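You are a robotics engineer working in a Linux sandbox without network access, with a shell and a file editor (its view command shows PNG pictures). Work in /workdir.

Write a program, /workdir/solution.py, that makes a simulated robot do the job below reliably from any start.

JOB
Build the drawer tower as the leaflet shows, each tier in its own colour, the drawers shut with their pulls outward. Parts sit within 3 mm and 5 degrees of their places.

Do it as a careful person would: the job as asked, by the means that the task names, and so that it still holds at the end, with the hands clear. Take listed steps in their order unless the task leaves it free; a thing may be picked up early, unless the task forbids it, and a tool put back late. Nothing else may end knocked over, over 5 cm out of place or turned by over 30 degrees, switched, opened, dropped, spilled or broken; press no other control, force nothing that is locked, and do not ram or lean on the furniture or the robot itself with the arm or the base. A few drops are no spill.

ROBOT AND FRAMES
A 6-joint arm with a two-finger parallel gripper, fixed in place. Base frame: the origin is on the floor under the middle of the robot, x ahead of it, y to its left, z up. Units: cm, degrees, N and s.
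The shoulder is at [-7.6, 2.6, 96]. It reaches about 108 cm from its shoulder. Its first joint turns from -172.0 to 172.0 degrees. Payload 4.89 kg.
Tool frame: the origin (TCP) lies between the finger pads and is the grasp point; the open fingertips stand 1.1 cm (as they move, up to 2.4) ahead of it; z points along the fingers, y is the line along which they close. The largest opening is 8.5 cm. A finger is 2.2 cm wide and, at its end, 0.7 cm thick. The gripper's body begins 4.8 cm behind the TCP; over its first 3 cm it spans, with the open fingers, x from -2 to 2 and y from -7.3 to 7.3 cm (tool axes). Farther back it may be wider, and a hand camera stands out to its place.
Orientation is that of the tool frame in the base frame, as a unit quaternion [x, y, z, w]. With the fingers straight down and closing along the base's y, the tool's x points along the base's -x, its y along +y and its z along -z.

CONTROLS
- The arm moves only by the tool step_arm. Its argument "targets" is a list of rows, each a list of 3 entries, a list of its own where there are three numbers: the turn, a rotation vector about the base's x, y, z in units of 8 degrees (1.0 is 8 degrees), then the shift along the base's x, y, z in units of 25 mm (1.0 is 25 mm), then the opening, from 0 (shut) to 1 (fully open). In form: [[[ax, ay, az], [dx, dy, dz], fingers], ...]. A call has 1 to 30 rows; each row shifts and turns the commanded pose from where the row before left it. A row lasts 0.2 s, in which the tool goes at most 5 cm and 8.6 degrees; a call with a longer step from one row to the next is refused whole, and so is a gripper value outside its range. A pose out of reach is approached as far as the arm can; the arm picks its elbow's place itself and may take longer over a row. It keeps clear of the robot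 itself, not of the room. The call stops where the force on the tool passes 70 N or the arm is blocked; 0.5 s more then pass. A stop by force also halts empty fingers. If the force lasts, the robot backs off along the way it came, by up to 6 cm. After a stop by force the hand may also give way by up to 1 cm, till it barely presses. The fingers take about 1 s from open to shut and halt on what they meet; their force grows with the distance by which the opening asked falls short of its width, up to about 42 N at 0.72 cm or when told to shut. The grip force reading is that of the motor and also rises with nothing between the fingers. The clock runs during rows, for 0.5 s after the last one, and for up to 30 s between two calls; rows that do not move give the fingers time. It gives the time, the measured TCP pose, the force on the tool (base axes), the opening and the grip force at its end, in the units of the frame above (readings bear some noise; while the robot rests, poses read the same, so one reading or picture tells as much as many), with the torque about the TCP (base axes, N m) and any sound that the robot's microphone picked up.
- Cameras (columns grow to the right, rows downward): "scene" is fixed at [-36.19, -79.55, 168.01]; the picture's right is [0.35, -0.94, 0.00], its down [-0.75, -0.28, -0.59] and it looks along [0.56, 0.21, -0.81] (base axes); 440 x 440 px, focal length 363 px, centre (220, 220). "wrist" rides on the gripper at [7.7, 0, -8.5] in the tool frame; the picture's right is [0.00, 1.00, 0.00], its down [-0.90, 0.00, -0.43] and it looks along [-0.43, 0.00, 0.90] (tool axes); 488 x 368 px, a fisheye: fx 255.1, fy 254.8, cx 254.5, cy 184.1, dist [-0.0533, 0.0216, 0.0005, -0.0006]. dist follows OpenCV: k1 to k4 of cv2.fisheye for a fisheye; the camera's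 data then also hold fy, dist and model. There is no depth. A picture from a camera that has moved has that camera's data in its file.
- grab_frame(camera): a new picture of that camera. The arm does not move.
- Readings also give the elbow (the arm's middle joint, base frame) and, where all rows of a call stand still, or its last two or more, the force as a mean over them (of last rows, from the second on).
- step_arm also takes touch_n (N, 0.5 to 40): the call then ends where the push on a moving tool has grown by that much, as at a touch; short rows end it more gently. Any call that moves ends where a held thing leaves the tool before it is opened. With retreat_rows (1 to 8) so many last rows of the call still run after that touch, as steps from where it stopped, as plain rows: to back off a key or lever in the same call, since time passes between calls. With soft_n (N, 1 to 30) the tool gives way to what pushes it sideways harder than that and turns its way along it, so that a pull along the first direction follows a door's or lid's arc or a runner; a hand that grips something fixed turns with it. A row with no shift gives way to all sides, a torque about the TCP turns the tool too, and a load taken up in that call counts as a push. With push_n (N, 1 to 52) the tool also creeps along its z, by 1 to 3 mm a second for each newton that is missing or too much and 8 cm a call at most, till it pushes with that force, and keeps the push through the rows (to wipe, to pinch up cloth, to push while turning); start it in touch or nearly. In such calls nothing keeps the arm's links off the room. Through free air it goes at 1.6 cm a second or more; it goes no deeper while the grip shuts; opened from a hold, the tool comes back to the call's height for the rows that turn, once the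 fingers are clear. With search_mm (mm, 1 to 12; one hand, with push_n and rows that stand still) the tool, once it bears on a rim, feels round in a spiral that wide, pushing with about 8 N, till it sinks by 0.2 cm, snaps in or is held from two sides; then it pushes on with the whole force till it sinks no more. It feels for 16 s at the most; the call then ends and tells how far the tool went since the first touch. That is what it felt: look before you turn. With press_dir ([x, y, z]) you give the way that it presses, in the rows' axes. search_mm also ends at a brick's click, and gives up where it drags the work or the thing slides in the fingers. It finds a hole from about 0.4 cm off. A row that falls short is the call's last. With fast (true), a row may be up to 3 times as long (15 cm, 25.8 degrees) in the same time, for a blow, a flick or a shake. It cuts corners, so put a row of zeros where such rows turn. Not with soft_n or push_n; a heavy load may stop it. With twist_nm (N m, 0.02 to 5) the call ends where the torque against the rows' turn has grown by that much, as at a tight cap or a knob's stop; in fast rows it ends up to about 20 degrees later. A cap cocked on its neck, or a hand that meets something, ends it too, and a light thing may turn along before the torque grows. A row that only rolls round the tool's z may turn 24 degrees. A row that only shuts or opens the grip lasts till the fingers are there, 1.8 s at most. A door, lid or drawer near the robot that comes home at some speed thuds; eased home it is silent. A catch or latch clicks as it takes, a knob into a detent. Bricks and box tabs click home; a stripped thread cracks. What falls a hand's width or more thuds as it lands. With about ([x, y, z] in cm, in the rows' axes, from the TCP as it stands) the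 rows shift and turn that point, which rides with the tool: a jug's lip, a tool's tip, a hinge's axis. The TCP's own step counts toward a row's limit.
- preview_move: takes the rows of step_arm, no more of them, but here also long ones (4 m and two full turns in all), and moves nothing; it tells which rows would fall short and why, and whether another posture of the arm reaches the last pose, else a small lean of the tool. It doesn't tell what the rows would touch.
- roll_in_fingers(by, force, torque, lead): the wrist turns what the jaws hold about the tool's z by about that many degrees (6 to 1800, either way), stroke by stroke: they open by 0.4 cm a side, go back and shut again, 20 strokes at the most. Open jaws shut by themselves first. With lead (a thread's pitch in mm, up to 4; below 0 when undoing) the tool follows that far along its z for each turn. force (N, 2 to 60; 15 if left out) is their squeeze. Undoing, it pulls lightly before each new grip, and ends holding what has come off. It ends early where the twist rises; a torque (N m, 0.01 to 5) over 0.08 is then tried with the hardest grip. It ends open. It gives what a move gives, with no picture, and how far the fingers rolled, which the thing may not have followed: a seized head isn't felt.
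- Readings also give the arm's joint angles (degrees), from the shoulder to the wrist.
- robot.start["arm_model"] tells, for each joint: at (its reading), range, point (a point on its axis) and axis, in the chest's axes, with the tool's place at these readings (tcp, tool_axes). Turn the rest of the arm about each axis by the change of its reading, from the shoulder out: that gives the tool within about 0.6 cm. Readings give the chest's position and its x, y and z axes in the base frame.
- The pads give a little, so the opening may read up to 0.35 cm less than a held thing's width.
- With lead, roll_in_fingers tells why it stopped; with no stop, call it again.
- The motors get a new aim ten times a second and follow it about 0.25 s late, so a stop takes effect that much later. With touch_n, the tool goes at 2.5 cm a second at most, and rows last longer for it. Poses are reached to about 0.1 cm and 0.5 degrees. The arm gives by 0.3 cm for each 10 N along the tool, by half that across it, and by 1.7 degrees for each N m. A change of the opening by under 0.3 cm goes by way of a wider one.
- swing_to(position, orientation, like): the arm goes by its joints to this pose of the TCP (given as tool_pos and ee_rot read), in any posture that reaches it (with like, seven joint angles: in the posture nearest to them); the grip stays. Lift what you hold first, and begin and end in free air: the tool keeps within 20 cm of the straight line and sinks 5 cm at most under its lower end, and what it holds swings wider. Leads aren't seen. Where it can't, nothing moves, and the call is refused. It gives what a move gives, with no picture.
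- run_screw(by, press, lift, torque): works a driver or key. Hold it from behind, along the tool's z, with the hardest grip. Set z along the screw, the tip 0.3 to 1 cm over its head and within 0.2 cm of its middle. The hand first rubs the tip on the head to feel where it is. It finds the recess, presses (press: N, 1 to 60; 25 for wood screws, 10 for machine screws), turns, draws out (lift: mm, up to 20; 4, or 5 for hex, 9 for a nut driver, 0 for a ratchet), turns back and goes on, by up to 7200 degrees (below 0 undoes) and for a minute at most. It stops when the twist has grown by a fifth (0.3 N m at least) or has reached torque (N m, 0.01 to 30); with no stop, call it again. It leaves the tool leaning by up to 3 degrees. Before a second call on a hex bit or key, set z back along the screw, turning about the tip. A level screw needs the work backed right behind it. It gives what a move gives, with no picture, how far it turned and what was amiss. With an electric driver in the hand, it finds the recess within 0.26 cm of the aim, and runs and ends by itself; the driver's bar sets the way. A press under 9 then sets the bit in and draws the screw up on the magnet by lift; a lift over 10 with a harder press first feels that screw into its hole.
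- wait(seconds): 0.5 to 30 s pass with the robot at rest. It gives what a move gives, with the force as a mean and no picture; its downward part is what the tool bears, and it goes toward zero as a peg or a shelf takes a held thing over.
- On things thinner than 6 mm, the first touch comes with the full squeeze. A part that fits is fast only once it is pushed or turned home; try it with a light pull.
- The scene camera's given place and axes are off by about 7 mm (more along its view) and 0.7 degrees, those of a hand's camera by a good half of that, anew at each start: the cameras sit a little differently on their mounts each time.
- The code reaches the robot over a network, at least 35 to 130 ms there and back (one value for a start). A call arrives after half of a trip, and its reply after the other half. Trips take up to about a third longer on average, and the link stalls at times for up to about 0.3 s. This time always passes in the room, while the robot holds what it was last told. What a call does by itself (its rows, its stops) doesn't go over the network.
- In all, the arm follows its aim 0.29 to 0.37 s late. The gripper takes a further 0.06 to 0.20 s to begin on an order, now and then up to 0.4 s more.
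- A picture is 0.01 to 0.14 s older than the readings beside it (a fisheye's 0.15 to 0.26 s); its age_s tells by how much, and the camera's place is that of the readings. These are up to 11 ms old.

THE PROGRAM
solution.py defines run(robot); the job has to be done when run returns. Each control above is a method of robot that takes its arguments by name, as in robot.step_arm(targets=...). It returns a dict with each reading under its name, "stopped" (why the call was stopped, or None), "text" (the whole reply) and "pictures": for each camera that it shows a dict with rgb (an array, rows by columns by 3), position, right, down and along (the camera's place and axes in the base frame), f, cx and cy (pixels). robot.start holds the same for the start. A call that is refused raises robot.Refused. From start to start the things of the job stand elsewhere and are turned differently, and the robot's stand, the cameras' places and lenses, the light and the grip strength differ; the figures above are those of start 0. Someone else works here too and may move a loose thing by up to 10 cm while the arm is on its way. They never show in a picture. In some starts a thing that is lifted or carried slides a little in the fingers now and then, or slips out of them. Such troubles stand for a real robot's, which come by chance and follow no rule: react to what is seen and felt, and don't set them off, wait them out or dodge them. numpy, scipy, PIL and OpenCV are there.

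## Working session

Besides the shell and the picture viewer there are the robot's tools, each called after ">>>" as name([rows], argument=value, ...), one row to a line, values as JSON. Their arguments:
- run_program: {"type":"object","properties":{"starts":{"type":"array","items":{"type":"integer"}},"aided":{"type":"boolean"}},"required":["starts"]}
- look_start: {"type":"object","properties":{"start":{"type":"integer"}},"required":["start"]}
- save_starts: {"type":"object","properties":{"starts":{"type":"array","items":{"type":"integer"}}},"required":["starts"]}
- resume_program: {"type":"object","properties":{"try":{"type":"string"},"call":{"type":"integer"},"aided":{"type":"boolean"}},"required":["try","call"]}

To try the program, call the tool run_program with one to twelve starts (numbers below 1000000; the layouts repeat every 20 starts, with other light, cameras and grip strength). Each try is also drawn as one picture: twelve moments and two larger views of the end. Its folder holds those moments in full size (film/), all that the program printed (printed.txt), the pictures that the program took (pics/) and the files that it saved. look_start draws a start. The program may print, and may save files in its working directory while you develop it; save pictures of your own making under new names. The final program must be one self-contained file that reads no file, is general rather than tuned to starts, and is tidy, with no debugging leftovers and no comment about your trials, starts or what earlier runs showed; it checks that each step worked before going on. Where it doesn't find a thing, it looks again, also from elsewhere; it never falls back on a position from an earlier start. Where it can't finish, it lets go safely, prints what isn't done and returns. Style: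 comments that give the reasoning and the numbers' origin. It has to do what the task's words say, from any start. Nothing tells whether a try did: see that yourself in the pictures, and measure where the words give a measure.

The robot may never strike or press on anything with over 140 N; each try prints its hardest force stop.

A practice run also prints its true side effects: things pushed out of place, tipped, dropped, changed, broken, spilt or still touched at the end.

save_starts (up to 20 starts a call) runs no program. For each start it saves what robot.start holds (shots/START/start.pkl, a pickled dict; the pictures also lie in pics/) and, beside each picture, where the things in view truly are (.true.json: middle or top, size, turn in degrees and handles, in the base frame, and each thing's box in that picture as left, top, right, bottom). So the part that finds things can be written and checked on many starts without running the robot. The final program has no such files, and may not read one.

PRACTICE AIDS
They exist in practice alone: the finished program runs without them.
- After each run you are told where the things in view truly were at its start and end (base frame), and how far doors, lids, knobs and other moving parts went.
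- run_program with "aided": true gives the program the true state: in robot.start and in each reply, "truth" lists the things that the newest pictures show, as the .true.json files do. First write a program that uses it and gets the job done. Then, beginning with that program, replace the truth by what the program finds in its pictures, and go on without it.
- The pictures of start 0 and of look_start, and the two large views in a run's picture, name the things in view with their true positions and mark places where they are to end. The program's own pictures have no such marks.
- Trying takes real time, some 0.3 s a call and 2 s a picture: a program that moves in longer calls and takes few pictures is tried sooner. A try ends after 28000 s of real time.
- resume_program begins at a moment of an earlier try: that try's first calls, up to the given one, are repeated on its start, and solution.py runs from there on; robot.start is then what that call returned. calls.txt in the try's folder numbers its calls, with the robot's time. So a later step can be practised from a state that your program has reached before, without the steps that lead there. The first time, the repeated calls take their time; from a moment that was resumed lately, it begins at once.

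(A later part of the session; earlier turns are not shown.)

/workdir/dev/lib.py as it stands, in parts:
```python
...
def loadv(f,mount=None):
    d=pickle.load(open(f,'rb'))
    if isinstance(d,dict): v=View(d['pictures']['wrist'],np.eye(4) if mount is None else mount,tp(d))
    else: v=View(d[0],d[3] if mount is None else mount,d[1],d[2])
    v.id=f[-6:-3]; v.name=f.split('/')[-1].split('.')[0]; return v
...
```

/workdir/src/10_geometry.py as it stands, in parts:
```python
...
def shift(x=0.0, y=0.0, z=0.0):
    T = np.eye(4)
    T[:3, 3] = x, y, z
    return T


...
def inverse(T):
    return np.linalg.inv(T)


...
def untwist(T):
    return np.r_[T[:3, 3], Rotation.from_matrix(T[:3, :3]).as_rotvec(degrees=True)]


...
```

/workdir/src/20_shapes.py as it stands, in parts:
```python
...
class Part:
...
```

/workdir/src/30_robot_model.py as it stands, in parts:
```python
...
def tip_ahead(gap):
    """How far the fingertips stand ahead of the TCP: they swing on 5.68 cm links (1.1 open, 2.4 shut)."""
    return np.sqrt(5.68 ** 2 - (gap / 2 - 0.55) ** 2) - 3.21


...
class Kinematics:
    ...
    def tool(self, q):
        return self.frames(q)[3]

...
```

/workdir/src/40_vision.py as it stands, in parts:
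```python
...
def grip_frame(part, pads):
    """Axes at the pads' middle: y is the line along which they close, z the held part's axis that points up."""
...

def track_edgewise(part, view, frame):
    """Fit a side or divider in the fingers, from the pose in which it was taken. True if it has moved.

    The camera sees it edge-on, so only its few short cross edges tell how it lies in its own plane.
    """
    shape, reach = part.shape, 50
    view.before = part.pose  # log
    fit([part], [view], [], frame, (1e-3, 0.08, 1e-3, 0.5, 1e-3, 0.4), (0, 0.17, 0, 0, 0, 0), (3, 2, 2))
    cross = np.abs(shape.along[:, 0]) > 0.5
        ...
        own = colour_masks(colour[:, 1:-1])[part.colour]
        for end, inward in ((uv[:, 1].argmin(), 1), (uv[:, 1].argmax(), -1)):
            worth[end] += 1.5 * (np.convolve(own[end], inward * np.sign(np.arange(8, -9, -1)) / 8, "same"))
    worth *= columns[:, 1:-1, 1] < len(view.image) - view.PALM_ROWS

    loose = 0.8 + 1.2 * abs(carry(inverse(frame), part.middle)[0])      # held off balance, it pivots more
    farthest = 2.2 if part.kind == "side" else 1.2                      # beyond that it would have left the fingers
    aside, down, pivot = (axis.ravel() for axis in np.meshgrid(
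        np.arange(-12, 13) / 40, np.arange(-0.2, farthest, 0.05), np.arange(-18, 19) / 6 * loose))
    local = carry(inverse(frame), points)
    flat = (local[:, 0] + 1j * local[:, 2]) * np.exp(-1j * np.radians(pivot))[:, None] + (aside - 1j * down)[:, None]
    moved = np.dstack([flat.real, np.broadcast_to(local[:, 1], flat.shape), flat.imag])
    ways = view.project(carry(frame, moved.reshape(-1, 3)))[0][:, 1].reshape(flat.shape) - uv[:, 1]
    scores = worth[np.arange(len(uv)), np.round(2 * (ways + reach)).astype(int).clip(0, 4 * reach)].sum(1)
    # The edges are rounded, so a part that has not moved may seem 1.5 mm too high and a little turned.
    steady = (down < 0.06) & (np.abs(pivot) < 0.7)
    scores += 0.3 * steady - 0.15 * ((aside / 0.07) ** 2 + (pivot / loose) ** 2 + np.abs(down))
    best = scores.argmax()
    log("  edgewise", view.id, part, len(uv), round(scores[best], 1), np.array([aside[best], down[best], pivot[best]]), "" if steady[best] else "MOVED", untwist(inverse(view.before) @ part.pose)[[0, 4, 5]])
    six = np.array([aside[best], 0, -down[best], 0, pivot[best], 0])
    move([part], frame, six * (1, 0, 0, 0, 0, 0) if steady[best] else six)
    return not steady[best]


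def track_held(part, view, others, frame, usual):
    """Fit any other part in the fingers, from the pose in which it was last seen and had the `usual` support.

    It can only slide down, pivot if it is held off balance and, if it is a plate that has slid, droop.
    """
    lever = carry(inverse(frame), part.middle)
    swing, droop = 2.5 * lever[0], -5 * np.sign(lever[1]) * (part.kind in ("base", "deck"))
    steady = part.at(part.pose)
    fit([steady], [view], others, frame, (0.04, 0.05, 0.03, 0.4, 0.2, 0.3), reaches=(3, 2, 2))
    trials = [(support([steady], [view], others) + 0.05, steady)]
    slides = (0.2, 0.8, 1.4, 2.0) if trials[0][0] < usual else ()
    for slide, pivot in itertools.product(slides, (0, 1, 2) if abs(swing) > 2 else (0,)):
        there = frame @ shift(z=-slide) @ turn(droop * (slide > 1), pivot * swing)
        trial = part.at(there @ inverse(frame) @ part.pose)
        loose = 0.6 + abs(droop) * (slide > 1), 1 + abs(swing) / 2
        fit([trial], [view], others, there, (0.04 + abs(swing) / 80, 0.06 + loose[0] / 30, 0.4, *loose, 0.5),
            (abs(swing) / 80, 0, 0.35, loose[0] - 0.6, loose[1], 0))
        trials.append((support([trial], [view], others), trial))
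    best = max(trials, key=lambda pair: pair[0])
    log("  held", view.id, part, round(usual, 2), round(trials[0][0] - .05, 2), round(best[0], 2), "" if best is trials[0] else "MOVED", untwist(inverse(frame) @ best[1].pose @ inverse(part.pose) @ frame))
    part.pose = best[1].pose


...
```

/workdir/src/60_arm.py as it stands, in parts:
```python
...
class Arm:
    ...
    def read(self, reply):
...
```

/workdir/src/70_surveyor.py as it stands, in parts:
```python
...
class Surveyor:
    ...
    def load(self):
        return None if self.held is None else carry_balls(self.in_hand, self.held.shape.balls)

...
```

```bash
cd /workdir; cat src/55_paths.py src/60_arm.py; cat dev/e50.py dev/hook.py dev/ed.py; cat dev/which
```

```text
# ---------------------------------------------------------------------------
# Keeping clear.
# ---------------------------------------------------------------------------

def clearance(balls, parts, enough=3.0):
    """The least distance of the balls from the parts, told exactly only below `enough`."""
    least = enough
    low, high = (balls[:, :3] - balls[:, 3:]).min(0), (balls[:, :3] + balls[:, 3:]).max(0)
    for part in parts:
        corners = carry(part.pose, part.shape.corners)
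        if max((corners.min(0) - high).max(), (low - corners.max(0)).max()) > least:
            continue
        local = carry(inverse(part.pose), balls[:, :3])
        near = box_distance(local, part.shape.outline) - balls[:, 3] < least
        if near.any():
            least = min(least, (box_distance(local[near], part.shape.boxes) - balls[near, 3]).min())
    return least


class Paths:
    """Plans the hand's ways among the things that are known to stand on the table."""

    SHELF = 133.0       # a wall shelf with a lamp hangs over the table's back, from 133.5 up ...
    SHELF_FROM = 70.0   # ... and from 71 cm off the robot's hub on
    CRUISE = TABLE + 7.5    # clear of any loose part, wherever it may have been put

    def __init__(self, kinematics):
        self.kinematics = kinematics

    def room(self, tool, gap, things, load=None, joints=None, enough=3.0):
        """How far the arm, the hand and its load (balls in the tool frame) stay from everything."""
        joints = self.kinematics.joints(tool) if joints is None else joints
        if joints is None:
            return -np.inf
        links = self.kinematics.link_balls(joints)
        outward = np.linalg.norm(links[:, :2] - self.kinematics.hub[:2], axis=1)
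        shelf = (np.maximum(self.SHELF_FROM - outward, self.SHELF - links[:, 2]) - links[:, 3]).min()
        hand = carry_balls(tool, hand_balls(round(gap, 1)))
        least = min(enough, shelf, (hand[:, 2] - hand[:, 3]).min() - TABLE, (links[:, 2] - links[:, 3]).min() - TABLE - 6)
        least = clearance(hand, things, clearance(links, things, least))
        return least if load is None else clearance(carry_balls(tool, load), things, least)

    def lowest(self, tool, gap, load):
        balls = carry_balls(tool, np.vstack([hand_balls(round(gap, 1)), np.zeros((0, 4)) if load is None else load]))
        return (balls[:, 2] - balls[:, 3]).min()

    def through(self, corners):
        """Straight legs from corner to corner, with a pose every 1.5 cm."""
        return [[blend(a, b, share) for share in np.linspace(0, 1, int(length(between(a, b)[:3]) / 1.5) + 2)[1:]]
                for a, b in zip(corners, corners[1:]) if length(between(a, b)) > 0.01]

    def legs(self, begin, joints, end, gap, things, load=None):
        """Up, across by the joints, and down: the lowest such way that is clear. None if there is none.

        Far out the arm is stretched, under the shelf or beside the leaflet, so there it also draws back or aside.
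        """
        def clear(poses, margin):
            return all(self.room(pose, gap, things, load, enough=margin) >= margin for pose in poses)

        def exits(pose, known=None):
            margin = min(0.5, self.room(pose, gap, things, load, known) - 0.1)
            inward = turn(z=self.kinematics.polar(pose[:3, 3])[1] + 180)
            for rise, back, aside in [*itertools.product((0, 2, 4, 7, 10, 14, 19, -9), (0, 8, 18), [0]),
                                      *itertools.product((4, 7, 10), [4], (-5, 5))]:
                top = shift(*carry(inward, [back, aside, rise])) @ pose
                q = known if known is not None and rise + back == 0 else self.kinematics.joints(top)
                if q is not None and self.lowest(top, gap, load) >= self.CRUISE and self.room(top, gap, things, load, q, 1.0) >= 1.0:
                    lifted = shift(z=max(0, self.CRUISE - self.lowest(pose, gap, load))) @ pose
                    for corners in ([pose, lifted, top], [pose, top]) if back else ([pose, top],):
                        if clear(sum(self.through(corners), []), margin):
                            yield abs(rise) + 1.5 * back + 3 * abs(aside), corners, q
                            break

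        if self.room(end, gap, things, load) < 0.2:
            return None
        pairs = sorted(itertools.product(exits(begin, joints), list(exits(end))), key=lambda p: p[0][0] + p[1][0])
        for (_, up, first), (_, down, last) in pairs:
            # At arm's length, a degree of the first joints is about 1.5 cm; the last one moves little.
            count = int((np.abs(last - first) * [1, 1, 1, 0.4, 0.4, 0.25]).max() / 1.2) + 2
            shares = np.linspace(0, 1, count + 1)[1:]
            path = [first + (last - first) * share for share in shares]
            # The arm lags and sways in mid-way, so it gets more room there.
            margins = np.minimum(2.0, 0.9 + 0.4 * count * np.minimum(shares, 1 - shares))
            order = np.argsort(np.arange(count) % 5, kind="stable")
            if all(self.room(self.kinematics.tool(path[i]), gap, things, load, path[i], margins[i]) >= margins[i]
                   for i in order):
                return [*self.through(up), [self.kinematics.tool(q) for q in path], *self.through(down[::-1])]
        return None

    def route(self, begin, joints, end, gap, things, load=None):
        """The legs of the direct way or else of one by the robot's side, where there is height to pass the tower."""
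        legs = self.legs(begin, joints, end, gap, things, load)
        if legs or self.room(end, gap, things, load) < 0.2:
            return legs

        def inward(pose):
            bearing = self.kinematics.polar(pose[:3, 3])[1]
            return [shift(*self.kinematics.spot(radius, bearing + aside, height)) @ pointing(bearing)
                    for aside, radius, height in itertools.product((0, 10), (48, 56), (104, 97, 91))]

        first = next(filter(None, (self.legs(begin, joints, via, gap, things, load) for via in inward(begin))), None)
        via = next((via for via in inward(end) if self.legs(via, None, end, gap, things, load)), None)
        across = first and via is not None and self.legs(first[-1][-1], None, via, gap, things, load)
        return across and first + across + self.legs(via, None, end, gap, things, load) or None


# ---------------------------------------------------------------------------
# Moving the arm.
# ---------------------------------------------------------------------------

class Arm:
    """Keeps the commanded pose (the rows are relative to it) and the last readings."""

    def __init__(self, robot):
        self.robot, self.kinematics, self.mount = robot, Kinematics(robot.start), np.eye(4)
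        self.opening, self.offset = min(WIDEST, robot.start["finger_gap"]), np.zeros(3)
        self.holding = 0.0      # the width of what the fingers hold
        self.read(robot.start)
        self.aim = self.pose

    def read(self, reply):
        self.reply, self.gap = reply, reply["finger_gap"]
        self.stopped = reply["stopped"] or ("is out of reach" if "out of reach" in reply["text"] else None)
        self.pose = shift(*(reply["tool_pos"] + self.offset))
        self.pose[:3, :3] = Rotation.from_quat(reply["ee_rot"]).as_matrix()
        self.joints = np.delete(reply["joint angles"], 2)
        self.force = np.array(reply.get("mean force") or reply["force"])
        if self.stopped:
            self.aim = self.pose
        log("  SOUND", reply["sound"]) if reply.get("sound") else None
        if self.holding and (self.gap < self.holding / 2 or "left the tool" in (self.stopped or "")):
            self.holding = 0.0
            log("  LOST", self.pose[:3, 3], self.gap, self.stopped)
            raise Trouble("a part slipped out of the fingers")

    def follow(self, poses, rest=0, **options):
        """One row to each pose, then `rest` rows standing still. False if the touch asked for ended them."""
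        poses = [*poses, *[poses[-1] if poses else self.aim] * rest]
        for first in range(0, len(poses), 30):
            rows = []
            for pose in poses[first:first + 30]:
                step, self.aim = between(self.aim, pose), pose
                rows.append([list(step[3:] / 8), list(step[:3] / 2.5), self.opening / WIDEST])
            self.read(self.robot.step_arm(targets=rows, **options))
            if self.stopped and "as much as was asked" not in self.stopped:
                raise Trouble(f"the arm {self.stopped}")
            if self.stopped:
                return False
        return True

    def line(self, goal, stride=3.0, rest=0, **options):
        """Straight to the goal, `stride` cm a row at most."""
        step = between(self.aim, goal)
        count = max(1, int(np.ceil(max(length(step[:3]) / stride, length(step[3:]) / 7))))
        return self.follow([blend(self.aim, goal, (i + 1) / count) for i in range(count)], rest, **options)

    def along(self, legs, rest=0):
        """Follow legs of closely spaced poses, speeding up and slowing down gently on each."""
        rows = [self.aim]
        for leg in legs:
            path = [rows[-1], *leg]
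            steps = np.array([between(a, b) for a, b in zip(path, path[1:])])
            cost = np.maximum(np.linalg.norm(steps[:, :3], axis=1) / 4.2, np.linalg.norm(steps[:, 3:], axis=1) / 7.5)
            marks = np.r_[0, np.cumsum(cost + 1e-9)]
            pace = np.r_[0.3, 0.7, np.ones(max(0, int(np.ceil(marks[-1] - 2)))), 0.7, 0.3]
            index = np.interp(np.cumsum(pace) / pace.sum() * marks[-1], marks, range(len(path)))
            low = np.minimum(index.astype(int), len(path) - 2)
            rows += [blend(path[i], path[i + 1], at - i) for i, at in zip(low, index)]
        return self.follow(rows[1:], rest)

    def settle(self, goal, within=0.05, upright=0.25):
        """The joints stick and slip by about 1 mm, so correct by the readings until the tool is there."""
        for _ in range(6):
            error = between(self.pose, goal)
            if length(error[:2]) < within and abs(error[2]) < upright and length(error[3:]) < 0.3:
                return
            self.line(nudged(self.aim, 0.8 * error), rest=1)

    def set_fingers(self, gap):
        self.opening, self.holding = float(np.clip(gap, 0, WIDEST)), 0.0
        self.follow([], 1)

    def look(self):
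        picture = self.robot.grab_frame(camera="wrist")["pictures"]["wrist"]
        return View(picture, self.mount, self.pose, self.gap)

    def agree_with_camera(self, views):
        """The tool's readings are some 0.4 mm off the camera's; views with different headings tell how."""
        slopes = np.vstack([np.c_[view.tool[:2, :3], np.eye(2)] for view in views])
        gaps = np.concatenate([view.given[:2, 3] - view.tool[:2, 3] for view in views])
        self.offset[:2] = np.linalg.lstsq(slopes, gaps, rcond=None)[0][3:].clip(-0.15, 0.15)

    def overview(self):
        return View(self.robot.grab_frame(camera="scene")["pictures"]["scene"], np.eye(4))

    def unfold(self, bearing):
        """From wherever the arm starts, bring it into the posture of Kinematics, high over the table's near edge."""
        goal = self.kinematics.joints(shift(*self.kinematics.spot(50, bearing, 106)) @ pointing(bearing))
        if self.joints[1] < -45:
            self.swing_over()
        self.along([[self.kinematics.tool(q) for q in np.linspace(self.joints, goal, 40)[1:]]], rest=1)

    def swing_over(self):
        """Bent over backward, the arm lies beside the robot's mast, which stands at (-8.5, -18).

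        With the first joint at 10 degrees the mast is 15 cm off the arm's free side. There the upper arm
        rises with the hand hanging down. Short swings keep to that way.
        """
        corners = [self.joints, (10, *self.joints[1:5], 0), (10, -30, 80, 50, 90, 0), (10, 0, 95, 95, 90, 0)]
        for begin, end in zip(corners, corners[1:]):
            for q in np.linspace(begin, end, int(np.abs(np.subtract(end, begin))[:3].max() / 45) + 2)[1:]:
                pose = self.kinematics.tool(q)
                self.read(self.robot.swing_to(position=list(pose[:3, 3]), like=list(np.insert(q, 2, 0)),
                                              orientation=list(Rotation.from_matrix(pose[:3, :3]).as_quat())))
                self.aim = self.pose
                log("swing", q, self.joints, self.stopped, self.reply["time"])
                if np.abs(self.joints - q).max() > 20:
                    raise Trouble("the arm did not swing over")

# practice only: lay parts down tumbled, forget them, and let the recovery find and right them
def tumble(b, kind, colour, attitudes, drop=1.0):
    part = next(p for p in b.loose if (p.kind, p.colour) == (kind, colour))
    for i, attitude in enumerate(attitudes):
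        cost = lambda spots: np.linalg.norm(spots - part.middle[:2], axis=1) / 12
        for spot in itertools.islice(b.open_places(part, cost, attitude), 60):
            plan = b.plan([part], spot, b.can_lower)
            if plan: break
        else:
            log('TEST no way to tumble', part); return
        b.pick(*plan[:2])
        if i < len(attitudes) - 1:
            b.lay_down(plan[2]); continue
        b.go(shift(z=3) @ plan[2] @ inverse(b.in_hand))
        b.arm.line(shift(z=drop) @ plan[2] @ inverse(b.in_hand), stride=.5, touch_n=4)
        b.release(); b.arm.line(shift(*b.way_out(part, b.grip) * 7) @ b.arm.aim, stride=1.)
    log('TEST tumbled', part, part.middle, round(tilt_of(part.pose)))
    b.recover()
    for _ in range(4):
        fallen = [p for p in b.loose if not p.upright]
        log('TEST fallen', [(str(p), p.middle.round(1), p.pose[2, :3].round(1)) for p in fallen], b.lacking())
        if not fallen: break
        b.persist(lambda: any(b.restage([p]) for p in list(b.loose) if not p.upright), b.recover)

def tip_side(b, side):
    arm, sign = b.arm, np.sign(side.place[0, 3])
    spot = b.tower @ shift(*side.place[:3, 3]) @ shift(-sign * (0.435 + 1.1 + .6), 0, 3.6 + tip_ahead(0))
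    arm.set_fingers(0)
    hand = next(pointing(h) for h in (0, 180) if b.way_to(spot @ shift(z=4) @ pointing(h)))
    b.go(spot @ shift(z=4) @ hand); arm.line(spot @ hand, stride=.5, touch_n=4)
    arm.line(spot @ shift(sign * 1.65) @ hand, stride=.2, touch_n=2, rest=1)
    log('TEST tipped', arm.stopped)
    arm.line(shift(z=5) @ arm.aim)

def build(b):
    b.persist(b.take_stock, lambda: None)
    tests = TESTS[int(open("/workdir/dev/which").read())]
    for test in tests:
        log('STEP TEST', test[:2], b.arm.reply['time'], 'call', b.robot.n); note(b, 'x%d.st' % tests.index(test))
        try:
            if test[0] == 'lean':
                while len(b.built) < 3: b.persist(lambda: b.add(*STEPS[len(b.built)]), b.recover)
                for side in b.built[1:3]:
                    tip_side(b, side); b.check_sides(STEPS[6][2])
            else: tumble(b, *test)
        except Trouble as t:
            log('TEST TROUBLE', t); b.recover()
Builder.build = build
AWAY = turn(x=-90); SIDEWAYS = turn(z=90) @ AWAY
TESTS = [[('cup', 'pink', [AWAY]), ('small drawer', 'white', [AWAY]), ('small drawer', 'blue', [SIDEWAYS, turn(x=180)]), ('wide drawer', 'pink', [SIDEWAYS]), ('small drawer', 'white', [turn(y=-90)])]]


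import pickle, os, time as _time
np.set_printoptions(precision=2,suppress=True,linewidth=170)
_look=Builder.look; _n=[0]
def _l(self):
    v=_look(self); _n[0]+=1
    pickle.dump((v.lens,v.tool,self.arm.gap,self.arm.mount.copy(),[(p.kind,p.colour,p.pose) for p in self.things()+([self.held] if self.held else [])],self.robot.__dict__.get('truth'),self.held is not None and (self.grip.width,self.grip.tool)),open('v%03d.pk'%_n[0],'wb')); v.id=_n[0]
    return v
Builder.look=_l
class Counted:
    def __init__(s,r,n=0): s.r=r; s.n=n; s.start=r.start; s.Refused=r.Refused
    def __getattr__(s,k):
        f=getattr(s.r,k)
        def g(**a):
            s.n+=1; r=f(**a)
            if k=='grab_frame': s.truth=r.get('truth')
            return r
        return g
class _P(pickle.Pickler):
    def persistent_id(s,o):
        if isinstance(o,Counted): return 'robot'
        if isinstance(o,Shape): return [k for k,v in SHAPES.items() if v is o][0]
        if isinstance(o,type) and o.__name__ in globals() and globals()[o.__name__] is o: return 'class '+o.__name__
        if isinstance(o,np.ndarray) and o.dtype==np.float32 and o.ndim==3: return 'image'
def save_state(b,name):
    _P(open(name,'wb')).dump((b,_n[0],b.robot.n))
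def load_state(name,robot):
    r=Counted(robot)
    class U(pickle.Unpickler):
        def persistent_load(s,k):
            return r if k=='robot' else None if k=='image' else globals()[k[6:]] if k.startswith('class ') else SHAPES[k]
    b,_n[0],r.n=U(open(name,'rb')).load()
    for v in b.survey: v.image=View(v.lens,v.mount).image
    b.failed=[]
    b.__dict__.pop('views',None); b.__dict__.setdefault('sweeps',1); b.__dict__.setdefault('slid',False); b.__dict__.setdefault('grip',None); b.__dict__.setdefault('failed',[]); b.__dict__.setdefault('as_taken',b.in_hand)
    return b
def note(b,name): save_state(b,name)
RESUME=None
_run=run
def run(robot):
    global Builder
    if RESUME:
        b=load_state(RESUME,robot); real=Builder
        def once(r):
            global Builder
            Builder=real
            if os.path.basename(RESUME)[0]=='t':
                try: b.recover()
                except Trouble as t: print('recover:',t); log('TROUBLE in recover',t)
            return b
        Builder=once; _run(b.robot)
    else: _run(Counted(robot))
def sub(f,old,new):
    f='/workdir/src/'+[g for g in __import__('os').listdir('/workdir/src') if g.startswith(f)][0]
    s=open(f).read(); assert s.count(old)==1,(f,old,s.count(old)); open(f,'w').write(s.replace(old,new))
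def span(f,a,b,new):
    f='/workdir/src/'+[g for g in __import__('os').listdir('/workdir/src') if g.startswith(f)][0]
    s=open(f).read(); i=s.index(a); j=s.index(b,i) if b else len(s); open(f,'w').write(s[:i]+new+s[j:])
0
```

```bash
cd /workdir; ls runs | tail -15; grep -n "" runs/055_start1138/log.txt | sed -n 1,75p | cut -c1-190; cat dev/lib.py | head -60
```

```text
054_start1127
054_start1128
054_start1129
055_start1130
055_start1131
055_start1132
055_start1133
055_start1134
055_start1135
055_start1136
055_start1137
055_start1138
055_start1139
055_start1143
055_start1144
1:mount [0.08 0.2  0.83 0.07 0.06 0.07] -0.04999999999999999 [-0.05 -0.02  0.  ]
2:leaflet 0.95 [ 1.05 -0.05  0.    0.   -0.    1.05]
3:  refit 10 pink base 0.96 18.3 [ 0.05 -0.01  0.01 -0.    0.   -0.01]
4:  refit 11 blue top 0.88 33.3 [-0.  0. -0.  0.  0.  0.]
5:  refit 13 blue deck 0.9 34.6 [ 0.    0.01 -0.01  0.   -0.    0.06]
6:  refit 9 white deck 0.82 28.8 [ 0.    0.   -0.01  0.   -0.   -0.04]
7:  refit 12 pink wide drawer 0.88 5.1 [ 0.   -0.    0.   -0.   -0.   -0.03]
8:  refit 15 white small drawer 0.92 7.0 [ 0.05  0.02 -0.   -0.    0.    0.72]
9:  refit 14 blue side 0.88 0.0 [ 0.02 -0.02 -0.    0.    0.    0.24]
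10:  refit 15 blue side 0.81 0.0 [ 0.05 -0.    0.01 -0.   -0.   -0.15]
11:  refit 16 white side 0.81 0.0 [ 0.04 -0.02  0.   -0.   -0.    0.02]
12:  refit 16 pink side 0.85 0.0 [ 0.02 -0.04 -0.   -0.   -0.    0.01]
13:  refit 14 pink side 0.73 0.0 [ 0.02 -0.11  0.01  0.    0.    0.05]
14:  refit 14 yellow divider 0.89 0.0 [ 0.12 -0.04 -0.   -0.   -0.    0.16]
15:  refit 14 yellow divider 0.83 0.0 [-0.01 -0.08  0.   -0.    0.    0.42]
16:around [ 25.97 -97.17  77.  ] 3 lacking []
17:search: lacking []
18:STEP 0 ('base', 'pink') 94.9 call 35
19:place 462 -4.5 63.0 -62 0 4.6
20:place 435 -3.8 64.5 -60 0 2.8
21:place 414 -3.8 63.0 -65 0 3.5
22:place 396 -3.4 66.0 -62 0 5.6
23:place 381 -2.7 67.5 -60 0 3.5
24:place 366 -2.6 61.5 -60 15 2.8
25:place 347 -2.5 60.0 -62 15 3.5
26:place 331 -2.4 66.0 -65 0 3.3
27:place 319 -2.0 63.0 -62 30 4.9
28:place 314 -2.0 63.0 -61 -30 3.2
29:place 304 -1.7 69.0 -62 0 4.2
30:place 289 -1.3 64.5 -63 -30 3.9
31:place 282 -1.3 63.0 -65 30 4.2
32:place 276 -1.2 70.5 -60 0 3.9
33:place 261 -1.0 58.5 -60 0 1.4
34:place 252 -0.9 66.0 -62 30 5.6
35:place 246 -0.9 66.0 -61 -30 3.9
36:place 241 -0.9 60.0 -65 15 2.1
37:place 234 -0.9 64.5 -60 30 2.5
38:place 230 -0.7 64.5 -57 0 0.7
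39:place 225 -0.6 63.0 -67 15 2.5
40:place 208 -0.2 67.5 -60 30 3.2
41:place 203 -0.0 67.5 -57 0 1.1
42:place 197 0.1 69.0 -65 0 2.5
43:place 185 0.1 66.0 -65 30 3.5
44:place 181 0.2 73.5 -59 0 3.2
45:place 160 0.2 72.0 -62 0 2.8
46:place 145 0.4 67.5 -63 -30 3.9
47:place 140 0.5 69.0 -60 -30 3.2
48:place 133 0.8 69.0 -62 30 5.3
49:place 128 0.9 61.5 -59 -15 0.5
50:place 124 0.9 61.5 -57 15 0.5
51:place 123 1.0 60.0 -62 -15 0.7
52:place 120 1.0 70.5 -57 0 1.4
53:place 116 1.1 63.0 -66 -30 1.8
54:place 108 1.2 64.5 -59 -30 1.1
55:place 106 1.3 70.5 -60 30 3.9
56:place 101 1.5 60.0 -67 15 1.1
57:place 97 1.5 58.5 -60 30 1.4
58:place 96 1.6 70.5 -62 -30 3.5
59:  refit 17 pink base 0.97 26.1 [-0.02  0.01 -0.03 -0.    0.    0.17]
60:  gripped 0.41 39.2 [-1.05  0.04  0.66] [ 0.1   0.04 -0.02 -0.11  0.03  0.04]
61:  taken 18 pink base [ 0.01  0.02  0.02  0.07 -0.01  0.04]
62:  lifted 0.41 [ 0.05  0.23 -3.9 ] 116.0
63:  held 19 pink base 0.93 0.94 0.99  [-0.02  0.   -0.01  0.45  0.01 -0.08]
64:  held 20 pink base 0.93 0.92 0.97  [ 0.04 -0.    0.   -0.07 -0.03  0.01]
65:  refit 21 pink base 0.95 36.7 [ 0.03  0.01 -0.02 -0.   -0.    0.05]
66:STEP 1 ('side', 'pink') 136.0 call 57
67:plan pink side 3.0 [-80.85  74.95  27.31 119.96 114.62  52.54] [-70.01  32.37 122.29 184.44  86.16  -6.67]
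68:  refit 22 pink side 0.7 0.0 [ 0.03  0.    0.01 -0.    0.   -0.05]
69:  gripped 0.9 43.2 [ 0.   -0.04  0.03] [ 0.01  0.04 -0.03 -0.13 -0.06 -0.03]
70:  lifted 0.9 [-0.1   0.15 -0.26] 154.5
71:  edgewise 23 pink side 8 4.2 [ 0.03 -0.05 -0.23]  [ 0.    0.02 -0.11]
72:  edgewise 24 pink side 8 5.5 [ 0.07 -0.    0.  ]  [-0.04 -0.03  0.14]
73:  track 24 pink base 0.92 [0.01 0.04 0.08]
74:  seat [ 0.    0.05  0.04  0.1  -0.01  0.07] 0.9
75:  track 25 pink base 0.84 [ 0.02 -0.01 -0.14]
import os; os.environ['OMP_NUM_THREADS']='1'; os.environ['OPENBLAS_NUM_THREADS']='1'
import pickle,glob,json,time,sys
for _f in sorted(glob.glob('/workdir/src/*.py')): exec(compile(open(_f).read(),_f,'exec'))
np.set_printoptions(precision=2,suppress=True,linewidth=170)
def tp(r):
    T=shift(*r['tool_pos']); T[:3,:3]=Rotation.from_quat(r['ee_rot']).as_matrix(); return T
def loadv(f,mount=None):
    d=pickle.load(open(f,'rb'))
    if isinstance(d,dict): v=View(d['pictures']['wrist'],np.eye(4) if mount is None else mount,tp(d))
    else: v=View(d[0],d[3] if mount is None else mount,d[1],d[2])
    v.id=f[-6:-3]; v.name=f.split('/')[-1].split('.')[0]; return v
def ray(v,u,w):
    c=v.lens; K=np.array([[c['f'],0,c['cx']],[0,c['fy'],c['cy']],[0,0,1]])
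    x=cv2.fisheye.undistortPoints(np.array([[[u,w]]],float),K,np.array(c['dist']))[0,0]; r=v.camera[:3,:3]@[x[0],x[1],1]; return v.camera[:3,3],r/length(r)
def tri(rs):
    A=sum(np.eye(3)-np.outer(r,r) for o,r in rs); b=sum((np.eye(3)-np.outer(r,r))@o for o,r in rs); return np.linalg.solve(A,b)
def overlay(v,parts,sc=2,others=(),hand=False):
    im=cv2.resize(v.lens['rgb'][...,::-1],None,fx=sc,fy=sc,interpolation=cv2.INTER_CUBIC)
    for p in parts:
        e=Edges(v,[p],[q for q in [*parts,*others] if q is not p])
        if e.count:
            way,w=e.residuals(2)
            for u,ww in zip(e.uv,w/e.weight.clip(.01)): cv2.circle(im,tuple(np.round(((u+.5)*sc-.5)*16).astype(int)),12,(0,255,0) if ww>.5 else (0,200,255),-1,cv2.LINE_AA,4)
    if hand:
        for lo,hi in v.hand-[[[-.12],[.12]]]:
            uv,ok=v.project(carry(v.tool,np.array(list(itertools.product(*zip(lo,hi))))))
            cv2.polylines(im,[cv2.convexHull((uv*sc).astype(np.int32))],True,(0,0,255),1)
    cv2.putText(im,getattr(v,'name',''),(3,14),0,.5,(0,255,255),1)
    return im
def grid(ims,cols,out='/workdir/v/a.png'):
    ims=list(ims)
    while len(ims)%cols: ims.append(np.zeros_like(ims[0]))
    cv2.imwrite(out,np.vstack([np.hstack(ims[i:i+cols]) for i in range(0,len(ims),cols)]))
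```

```bash
cd /workdir; grep -v '^place' runs/055_start1138/log.txt | sed -n 36,125p | cut -c1-150; cat dev/edgewise.py
```

```text
  check 25 pink side 0.79 [ 0.02  0.03  0.02  0.01 -0.15 -0.22] 
STEP 2 ('side', 'pink') 176.2 call 81
plan pink side 5.0 [ -75.77   85.63   16.32  131.71  132.22 -130.4 ] [-88.9   42.52 129.78 219.14  69.99 162.21]
  refit 26 pink side 0.86 0.0 [ 0.04  0.01  0.   -0.    0.    0.11]
  gripped 0.88 43.3 [-0.02  0.23 -0.06] [ 0.04  0.02  0.07  0.    0.   -0.03]
  lifted 0.88 [ 0.    0.29 -0.55] 196.0
  edgewise 27 pink side 7 3.9 [0.03 0.05 0.  ]  [0.02 0.09 0.2 ]
  edgewise 28 pink side 7 2.0 [ 0.   -0.1   0.61]  [ 0.01 -0.02  0.19]
  track 28 pink base 0.83 [-0.02 -0.03  0.14]
  seat [-0.03  0.03  0.97  0.09  0.06  0.28] 0.87
  edgewise 29 pink side 7 2.2 [ 0.1 -0.2  0.3]  [ 0.01 -0.03  0.2 ]
  seat [ 0.   -0.    0.98  0.12 -0.   -0.2 ] 0.93
  edgewise 30 pink side 7 2.0 [ 0.1  -0.15  1.21] MOVED [-0.02 -0.06  0.1 ]
  stood [ 0.04  0.01  0.43 -0.04  0.17  0.02]
  gripped 0.85 42.5 [-0.38  0.06 -0.12] [-0.07  0.05  0.02 -0.06  0.17 -0.09]
  edgewise 31 pink side 7 2.2 [ 0.12  0.05 -0.28]  [-0.   -0.04  0.01]
  seat [ 0.02 -0.06  0.67  0.    0.07 -0.  ] 0.94
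  seat [ 0.    0.01  0.68  0.05 -0.02 -0.04] 0.94
  edgewise 32 pink side 7 2.1 [0.1  0.05 0.  ]  [ 0.01 -0.03  0.17]
  seat [-0.02 -0.01  0.67  0.05 -0.01  0.12] 0.94
  edgewise 33 pink side 7 2.1 [0.1  0.05 0.  ]  [-0.02 -0.05  0.18]
  seat [ 0.02  0.01  0.69 -0.03  0.2  -0.15] 0.94
  edgewise 34 pink side 7 1.9 [ 0.12  0.05 -0.28]  [-0.   -0.04  0.2 ]
  seat [-0.06 -0.02  0.69 -0.06 -0.03  0.03] 0.88
  edgewise 35 pink side 7 2.0 [ 0.12  0.05 -0.28]  [ 0.02 -0.02  0.19]
  edgewise 36 pink side 7 3.0 [ 0.1  -0.15  1.97] MOVED [ 0.01 -0.01  0.24]
  track 36 pink base 0.86 [-0.05  0.04  0.81]
  stood [ 0.05  0.01  0.85  0.25 -0.22 -0.2 ]
  gripped 0.91 43.1 [-0.02  0.1   0.22] [ 0.04  0.01 -0.01 -0.07  0.11  0.01]
  edgewise 37 pink side 7 2.5 [-0.03 -0.05  0.58]  [ 0.01 -0.01  0.1 ]
  seat [-0.02  0.    0.73  0.16  0.07  0.23] 0.91
  edgewise 38 pink side 7 2.4 [-0.03 -0.    0.58]  [0.03 0.01 0.08]
  seat [-0.01  0.02  0.72  0.11  0.06  0.26] 0.91
  edgewise 39 pink side 7 2.2 [ 0.   -0.05  0.29]  [ 0.   -0.02  0.21]
  stood [ 0.01 -0.03  0.03 -0.53 -0.01 -0.36]
  gripped 0.9 42.9 [-0.07  0.14 -0.15] [-0.04  0.02  0.01 -0.17 -0.17  0.18]
  edgewise 40 pink side 7 2.2 [ 0.03 -0.05  0.56]  [ 0.03 -0.02  0.08]
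  seat [ 0.01 -0.05  0.69 -0.03  0.01  0.45] 0.9
  edgewise 41 pink side 7 1.9 [ 0.    0.05 -0.56]  [ 0.01 -0.02  0.14]
  seat [ 0.01 -0.    0.67  0.13  0.02 -0.21] 0.88
  edgewise 42 pink side 7 2.0 [ 0.03 -0.05  0.28]  [ 0.   -0.03  0.24]
  seat [ 0.   -0.01  0.69  0.05 -0.15  0.09] 0.88
  edgewise 43 pink side 7 2.0 [ 0.05 -0.1   0.56]  [ 0.   -0.03  0.25]
  seat [ 0.    0.03  0.67  0.03 -0.11  0.01] 0.88
  edgewise 44 pink side 7 2.0 [ 0.05 -0.05  0.56]  [-0.   -0.03  0.27]
  edgewise 45 pink side 7 1.9 [ 0.   -0.05  0.56]  [ 0.02 -0.02  0.24]
  track 45 pink base 0.87 [-0.08  0.02  0.82]
  seat [ 0.08 -0.05  0.7  -0.08 -0.31  0.11] 0.88
  seat [-0.04 -0.04  0.68  0.    0.27  0.21] 0.88
  edgewise 46 pink side 7 1.9 [-0.03 -0.05  0.56]  [ 0.01 -0.02  0.2 ]
  seat [ 0.03 -0.01  0.7   0.05  0.18  0.12] 0.88
  edgewise 47 pink side 7 1.9 [ 0. -0.  0.]  [-0.   -0.02  0.27]
  stood [-0.02 -0.04 -0.01 -0.08 -0.21 -0.1 ]
  gripped 0.88 42.5 [-0.26  0.1  -0.1 ] [-0.06 -0.07  0.    0.08 -0.11  0.22]
  edgewise 48 pink side 7 2.2 [-0.05 -0.05  0.56]  [-0.02 -0.04  0.19]
  seat [-0.02 -0.08  0.69  0.01 -0.08 -0.11] 0.91
  seat [ 0.03  0.01  0.69  0.01 -0.08 -0.11] 0.91
  edgewise 49 pink side 7 2.2 [-0.03 -0.    0.56]  [0.03 0.01 0.23]
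  seat [-0.05 -0.02  0.7   0.01 -0.04 -0.07] 0.91
  seat [-0.02 -0.04  0.7   0.01 -0.04 -0.07] 0.91
  edgewise 50 pink side 7 2.1 [ 0.05 -0.1   0.56]  [ 0.   -0.01  0.21]
  seat [ 0.   -0.01  0.68  0.01 -0.06 -0.09] 0.91
  edgewise 51 pink side 7 2.2 [ 0.   -0.15  0.56]  [0.03 0.   0.19]
  seat [-0.   -0.05  0.68 -0.04 -0.06  0.16] 0.86
  edgewise 52 pink side 7 2.2 [-0.05 -0.05  0.56]  [ 0.01 -0.01  0.2 ]
  seat [ 0.01 -0.01  0.68  0.25  0.15 -0.25] 0.93
  edgewise 53 pink side 7 2.2 [-0.05 -0.05  0.56]  [ 0.01 -0.01  0.25]
  seat [ 0.07  0.14  0.44  0.47 -0.13  0.07] 0.93
  seat [-0.01  0.03  0.01  0.16  0.1   0.13] 0.93
  nudge 54 [0.41 0.78] MOVED [-0.23  0.    0.12]
  track 54 pink base 0.78 [-0. -0. -0.]
  check 54 pink side 0.81 [ 0.    0.04  0.03  0.01 -0.   -0.1 ] 
STEP 3 ('wide drawer', 'pink') 468.9 call 301
plan pink wide drawer 0.0 [-58.44  47.37  72.9  120.26  90.     4.23] [-75.2   27.42 108.62 136.04  90.    74.6 ]
  refit 55 pink wide drawer 0.83 7.6 [-0.01  0.03  0.04  0.   -0.   -0.16]
  gripped 0.28 37.7 [0.19 0.2  0.07] [-0.08  0.07  0.02  0.1  -0.06  0.06]
  taken 56 pink wide drawer [ 0.02  0.03  0.    0.13 -0.05  0.01]
  lifted 0.28 [ 0.01  0.17 -0.72] 490.1
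  held 57 pink wide drawer 0.74 0.72 0.77  [-0.02  0.01 -0.   -0.22  0.12 -0.07]
  held 58 pink wide drawer 0.74 0.73 0.78  [-0.03  0.02  0.03 -0.16  0.18 -0.17]
  track 58 pink base 0.77 [ 0.01 -0.01  0.2 ]
  eased [ 0.19 -0.73  5.27 -0.28 -3.01  0.01] [-0.2  0.2 -0.6]
  eased [ 0.09 -0.68  4.64  0.16 -3.13  0.01] [-0.9  0.1 -1.2]
  eased [-0.16 -0.63  4.65  0.16 -3.13  0.01] [ 0.   0.9 -1.4]
  eased [-0.14 -0.72  3.85 -0.14  0.16 -0.01] [ 0.  -0.8 -1.6]
  eased [-0.05 -0.7   3.41  0.19  0.07 -0.01] [ 0.2 -0.5 -0.7]
  eased [-0.06 -0.68  0.66  0.19  0.07 -0.01] [ 0.3 -0.9 -0.5]
  eased [-0.02  0.01  0.58  0.19  0.07 -0.01] [-0.1  0.1 -1.4]
  seat [-0.03 -0.01  0.12  0.33  0.15 -0.12] 0.28
  track 59 pink base 0.9 [-0.02  0.06 -0.1 ]
def search_edgewise(part, view, frame, pivot_sigma):
    """A side or divider in the fingers is seen edge-on, and only its short cross edges tell how it lies in
    its own plane. Try all slides and pivots on them; returns the best as a twist in `frame`."""
    edges, reach = Edges(view, [part], []), 50
    cross = np.abs(edges.gather(lambda p: p.shape.along)[:, 0]) > 0.5
    line = edges.gather(lambda p: p.shape.line)[cross]
    _, first, member = np.unique(line, return_index=True, return_inverse=True)
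    pool = (member == np.arange(len(first))[:, None]) / np.bincount(member)[:, None]
    change = (pool @ edges.profiles(reach)[cross]).astype(np.float32)
    # Shadows change the colour slowly, edges abruptly.
    sharp = np.maximum(0, change - 0.8 * cv2.blur(change, (13, 1)))
    worth = sharp / (sharp + 0.008) * np.where(edges.gather(lambda p: p.shape.outer)[cross][first], 1, 0.6)[:, None]
    uv, normal = pool @ edges.uv[cross], edges.normal[cross][first]
    # Up to each of its two ends, the part has its own colour.
    rays = uv[:, None] + normal[:, None] * (np.arange(-2 * reach, 2 * reach + 1) / 2)[:, None]
    foreign = ~colour_masks(view.colours(rays))[part.colour]
    for end, inward in ((uv[:, 1].argmin(), 1), (uv[:, 1].argmax(), -1)):
        way = int(np.sign(normal[end, 1])) * inward
        ahead = np.mean([np.roll(foreign[end], -way * step) for step in range(3, 12)], 0)
        worth[end] = 1.5 * worth[end] - 1.5 * ahead
    aside, down, pivot = (a.reshape(-1, 1) for a in np.meshgrid(
        np.arange(-0.3, 0.31, 0.05), np.arange(-2.2, 2.2, 0.05), np.linspace(-3, 3, 41) * pivot_sigma))
    local = carry(inverse(frame), pool @ edges.points[cross])
    flat = (local[:, 0] + 1j * local[:, 2]) * np.exp(-1j * np.radians(pivot)) + aside - 1j * down
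    moved = np.dstack([flat.real, np.broadcast_to(local[:, 1], flat.shape), flat.imag]).reshape(-1, 3)
    ways = ((view.project(carry(frame, moved))[0].reshape(*flat.shape, 2) - uv) * normal).sum(2)
    scores = worth[np.arange(len(uv)), np.round(2 * (ways + reach)).astype(int).clip(0, 4 * reach)].sum(1, keepdims=True)
    scores = scores - 0.15 * ((aside / 0.1) ** 2 + (pivot / pivot_sigma) ** 2) - 0.15 * np.abs(down) - 0.6 * np.maximum(0, -down)
    best = scores.argmax()
    search_edgewise.info = len(uv), scores.max()
    return np.array([aside[best, 0], 0, -down[best, 0], 0, pivot[best, 0], 0])
```

```bash
cd /workdir; cat > dev/t60.py <<'E'
exec(open('dev/lib.py').read())
import inspect
src=open('src/40_vision.py').read()
a=src.index('def track_edgewise'); b=src.index('def track_held')
s=src[a:b].replace('np.arange(-12, 13) / 40, np.arange(-0.2, farthest, 0.05)','np.arange(-40, 41) / 40, np.arange(-1.2, farthest, 0.05)').replace('(aside / 0.07) ** 2','(aside / 0.5) ** 2')
exec(s)
def log(*a): print(*a)
for n in (23,24,27,28,29,30,31,32,36,37,38,40,48,53):
    f='runs/055_start1138/v%03d.pk'%n; d=pickle.load(open(f,'rb')); v=loadv(f)
    k,c,pose=d[4][-1]; w,gt=d[6]
    p=Part(k,c,pose); pads=v.tool@shift(z=tip_ahead(w)-1)
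    fr=grip_frame(p,pads)
    if n in(23,27): print(untwist(gt), inverse(v.tool)[:3,:3]@fr[:3,0],inverse(v.tool)[:3,:3]@fr[:3,2])
    track_edgewise(p,v,fr)
E
python dev/t60.py
```

```text
[  -0.     -1.23    4.49 -110.4   110.4    29.58] [-0.87 -0.    0.5 ] [-0.5   0.   -0.87]
  edgewise 023 pink side 8 4.4 [ 0.17  0.   -0.46]  [ 0.    0.02 -0.11]
  edgewise 024 pink side 8 5.8 [ 0.07  0.   -0.23]  [-0.04 -0.12  0.18]
[ -0.    -1.89   4.23 -97.52 -97.52 -45.48] [-0.64  0.   -0.77] [ 0.77  0.   -0.64]
  edgewise 027 pink side 7 3.9 [0.03 0.05 0.  ]  [0.02 0.09 0.2 ]
  edgewise 028 pink side 7 4.4 [-0.57  0.05 -0.6 ]  [-0.   -0.04  0.08]
  edgewise 029 pink side 7 4.2 [-0.57  0.05  0.  ]  [-0.   -0.04  0.08]
  edgewise 030 pink side 7 3.9 [-0.68  0.05 -0.57]  [-0.02 -0.06  0.07]
  edgewise 031 pink side 7 4.4 [-0.7 -0.1  0. ]  [-0.   -0.04  0.01]
  edgewise 032 pink side 8 4.4 [-0.82 -0.15 -0.51]  [0.02 0.   0.16]
  edgewise 036 pink side 8 4.1 [ 0.03 -0.25  0.51]  [-0.01 -0.04  0.09]
  edgewise 037 pink side 7 4.6 [-0.45 -0.05  0.  ]  [ 0.01 -0.01  0.1 ]
  edgewise 038 pink side 7 4.6 [-0.4  -0.05 -0.29]  [ 0.03 -0.   -0.01]
  edgewise 040 pink side 7 3.7 [-0.4  -0.15 -0.56]  [ 0.03 -0.02  0.08]
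  edgewise 048 pink side 7 4.5 [-0.47 -0.1   0.  ]  [-0.02 -0.04  0.19]
  edgewise 053 pink side 7 4.9 [-0.42  0.    0.58]  [-0.   -0.01  0.07]
```

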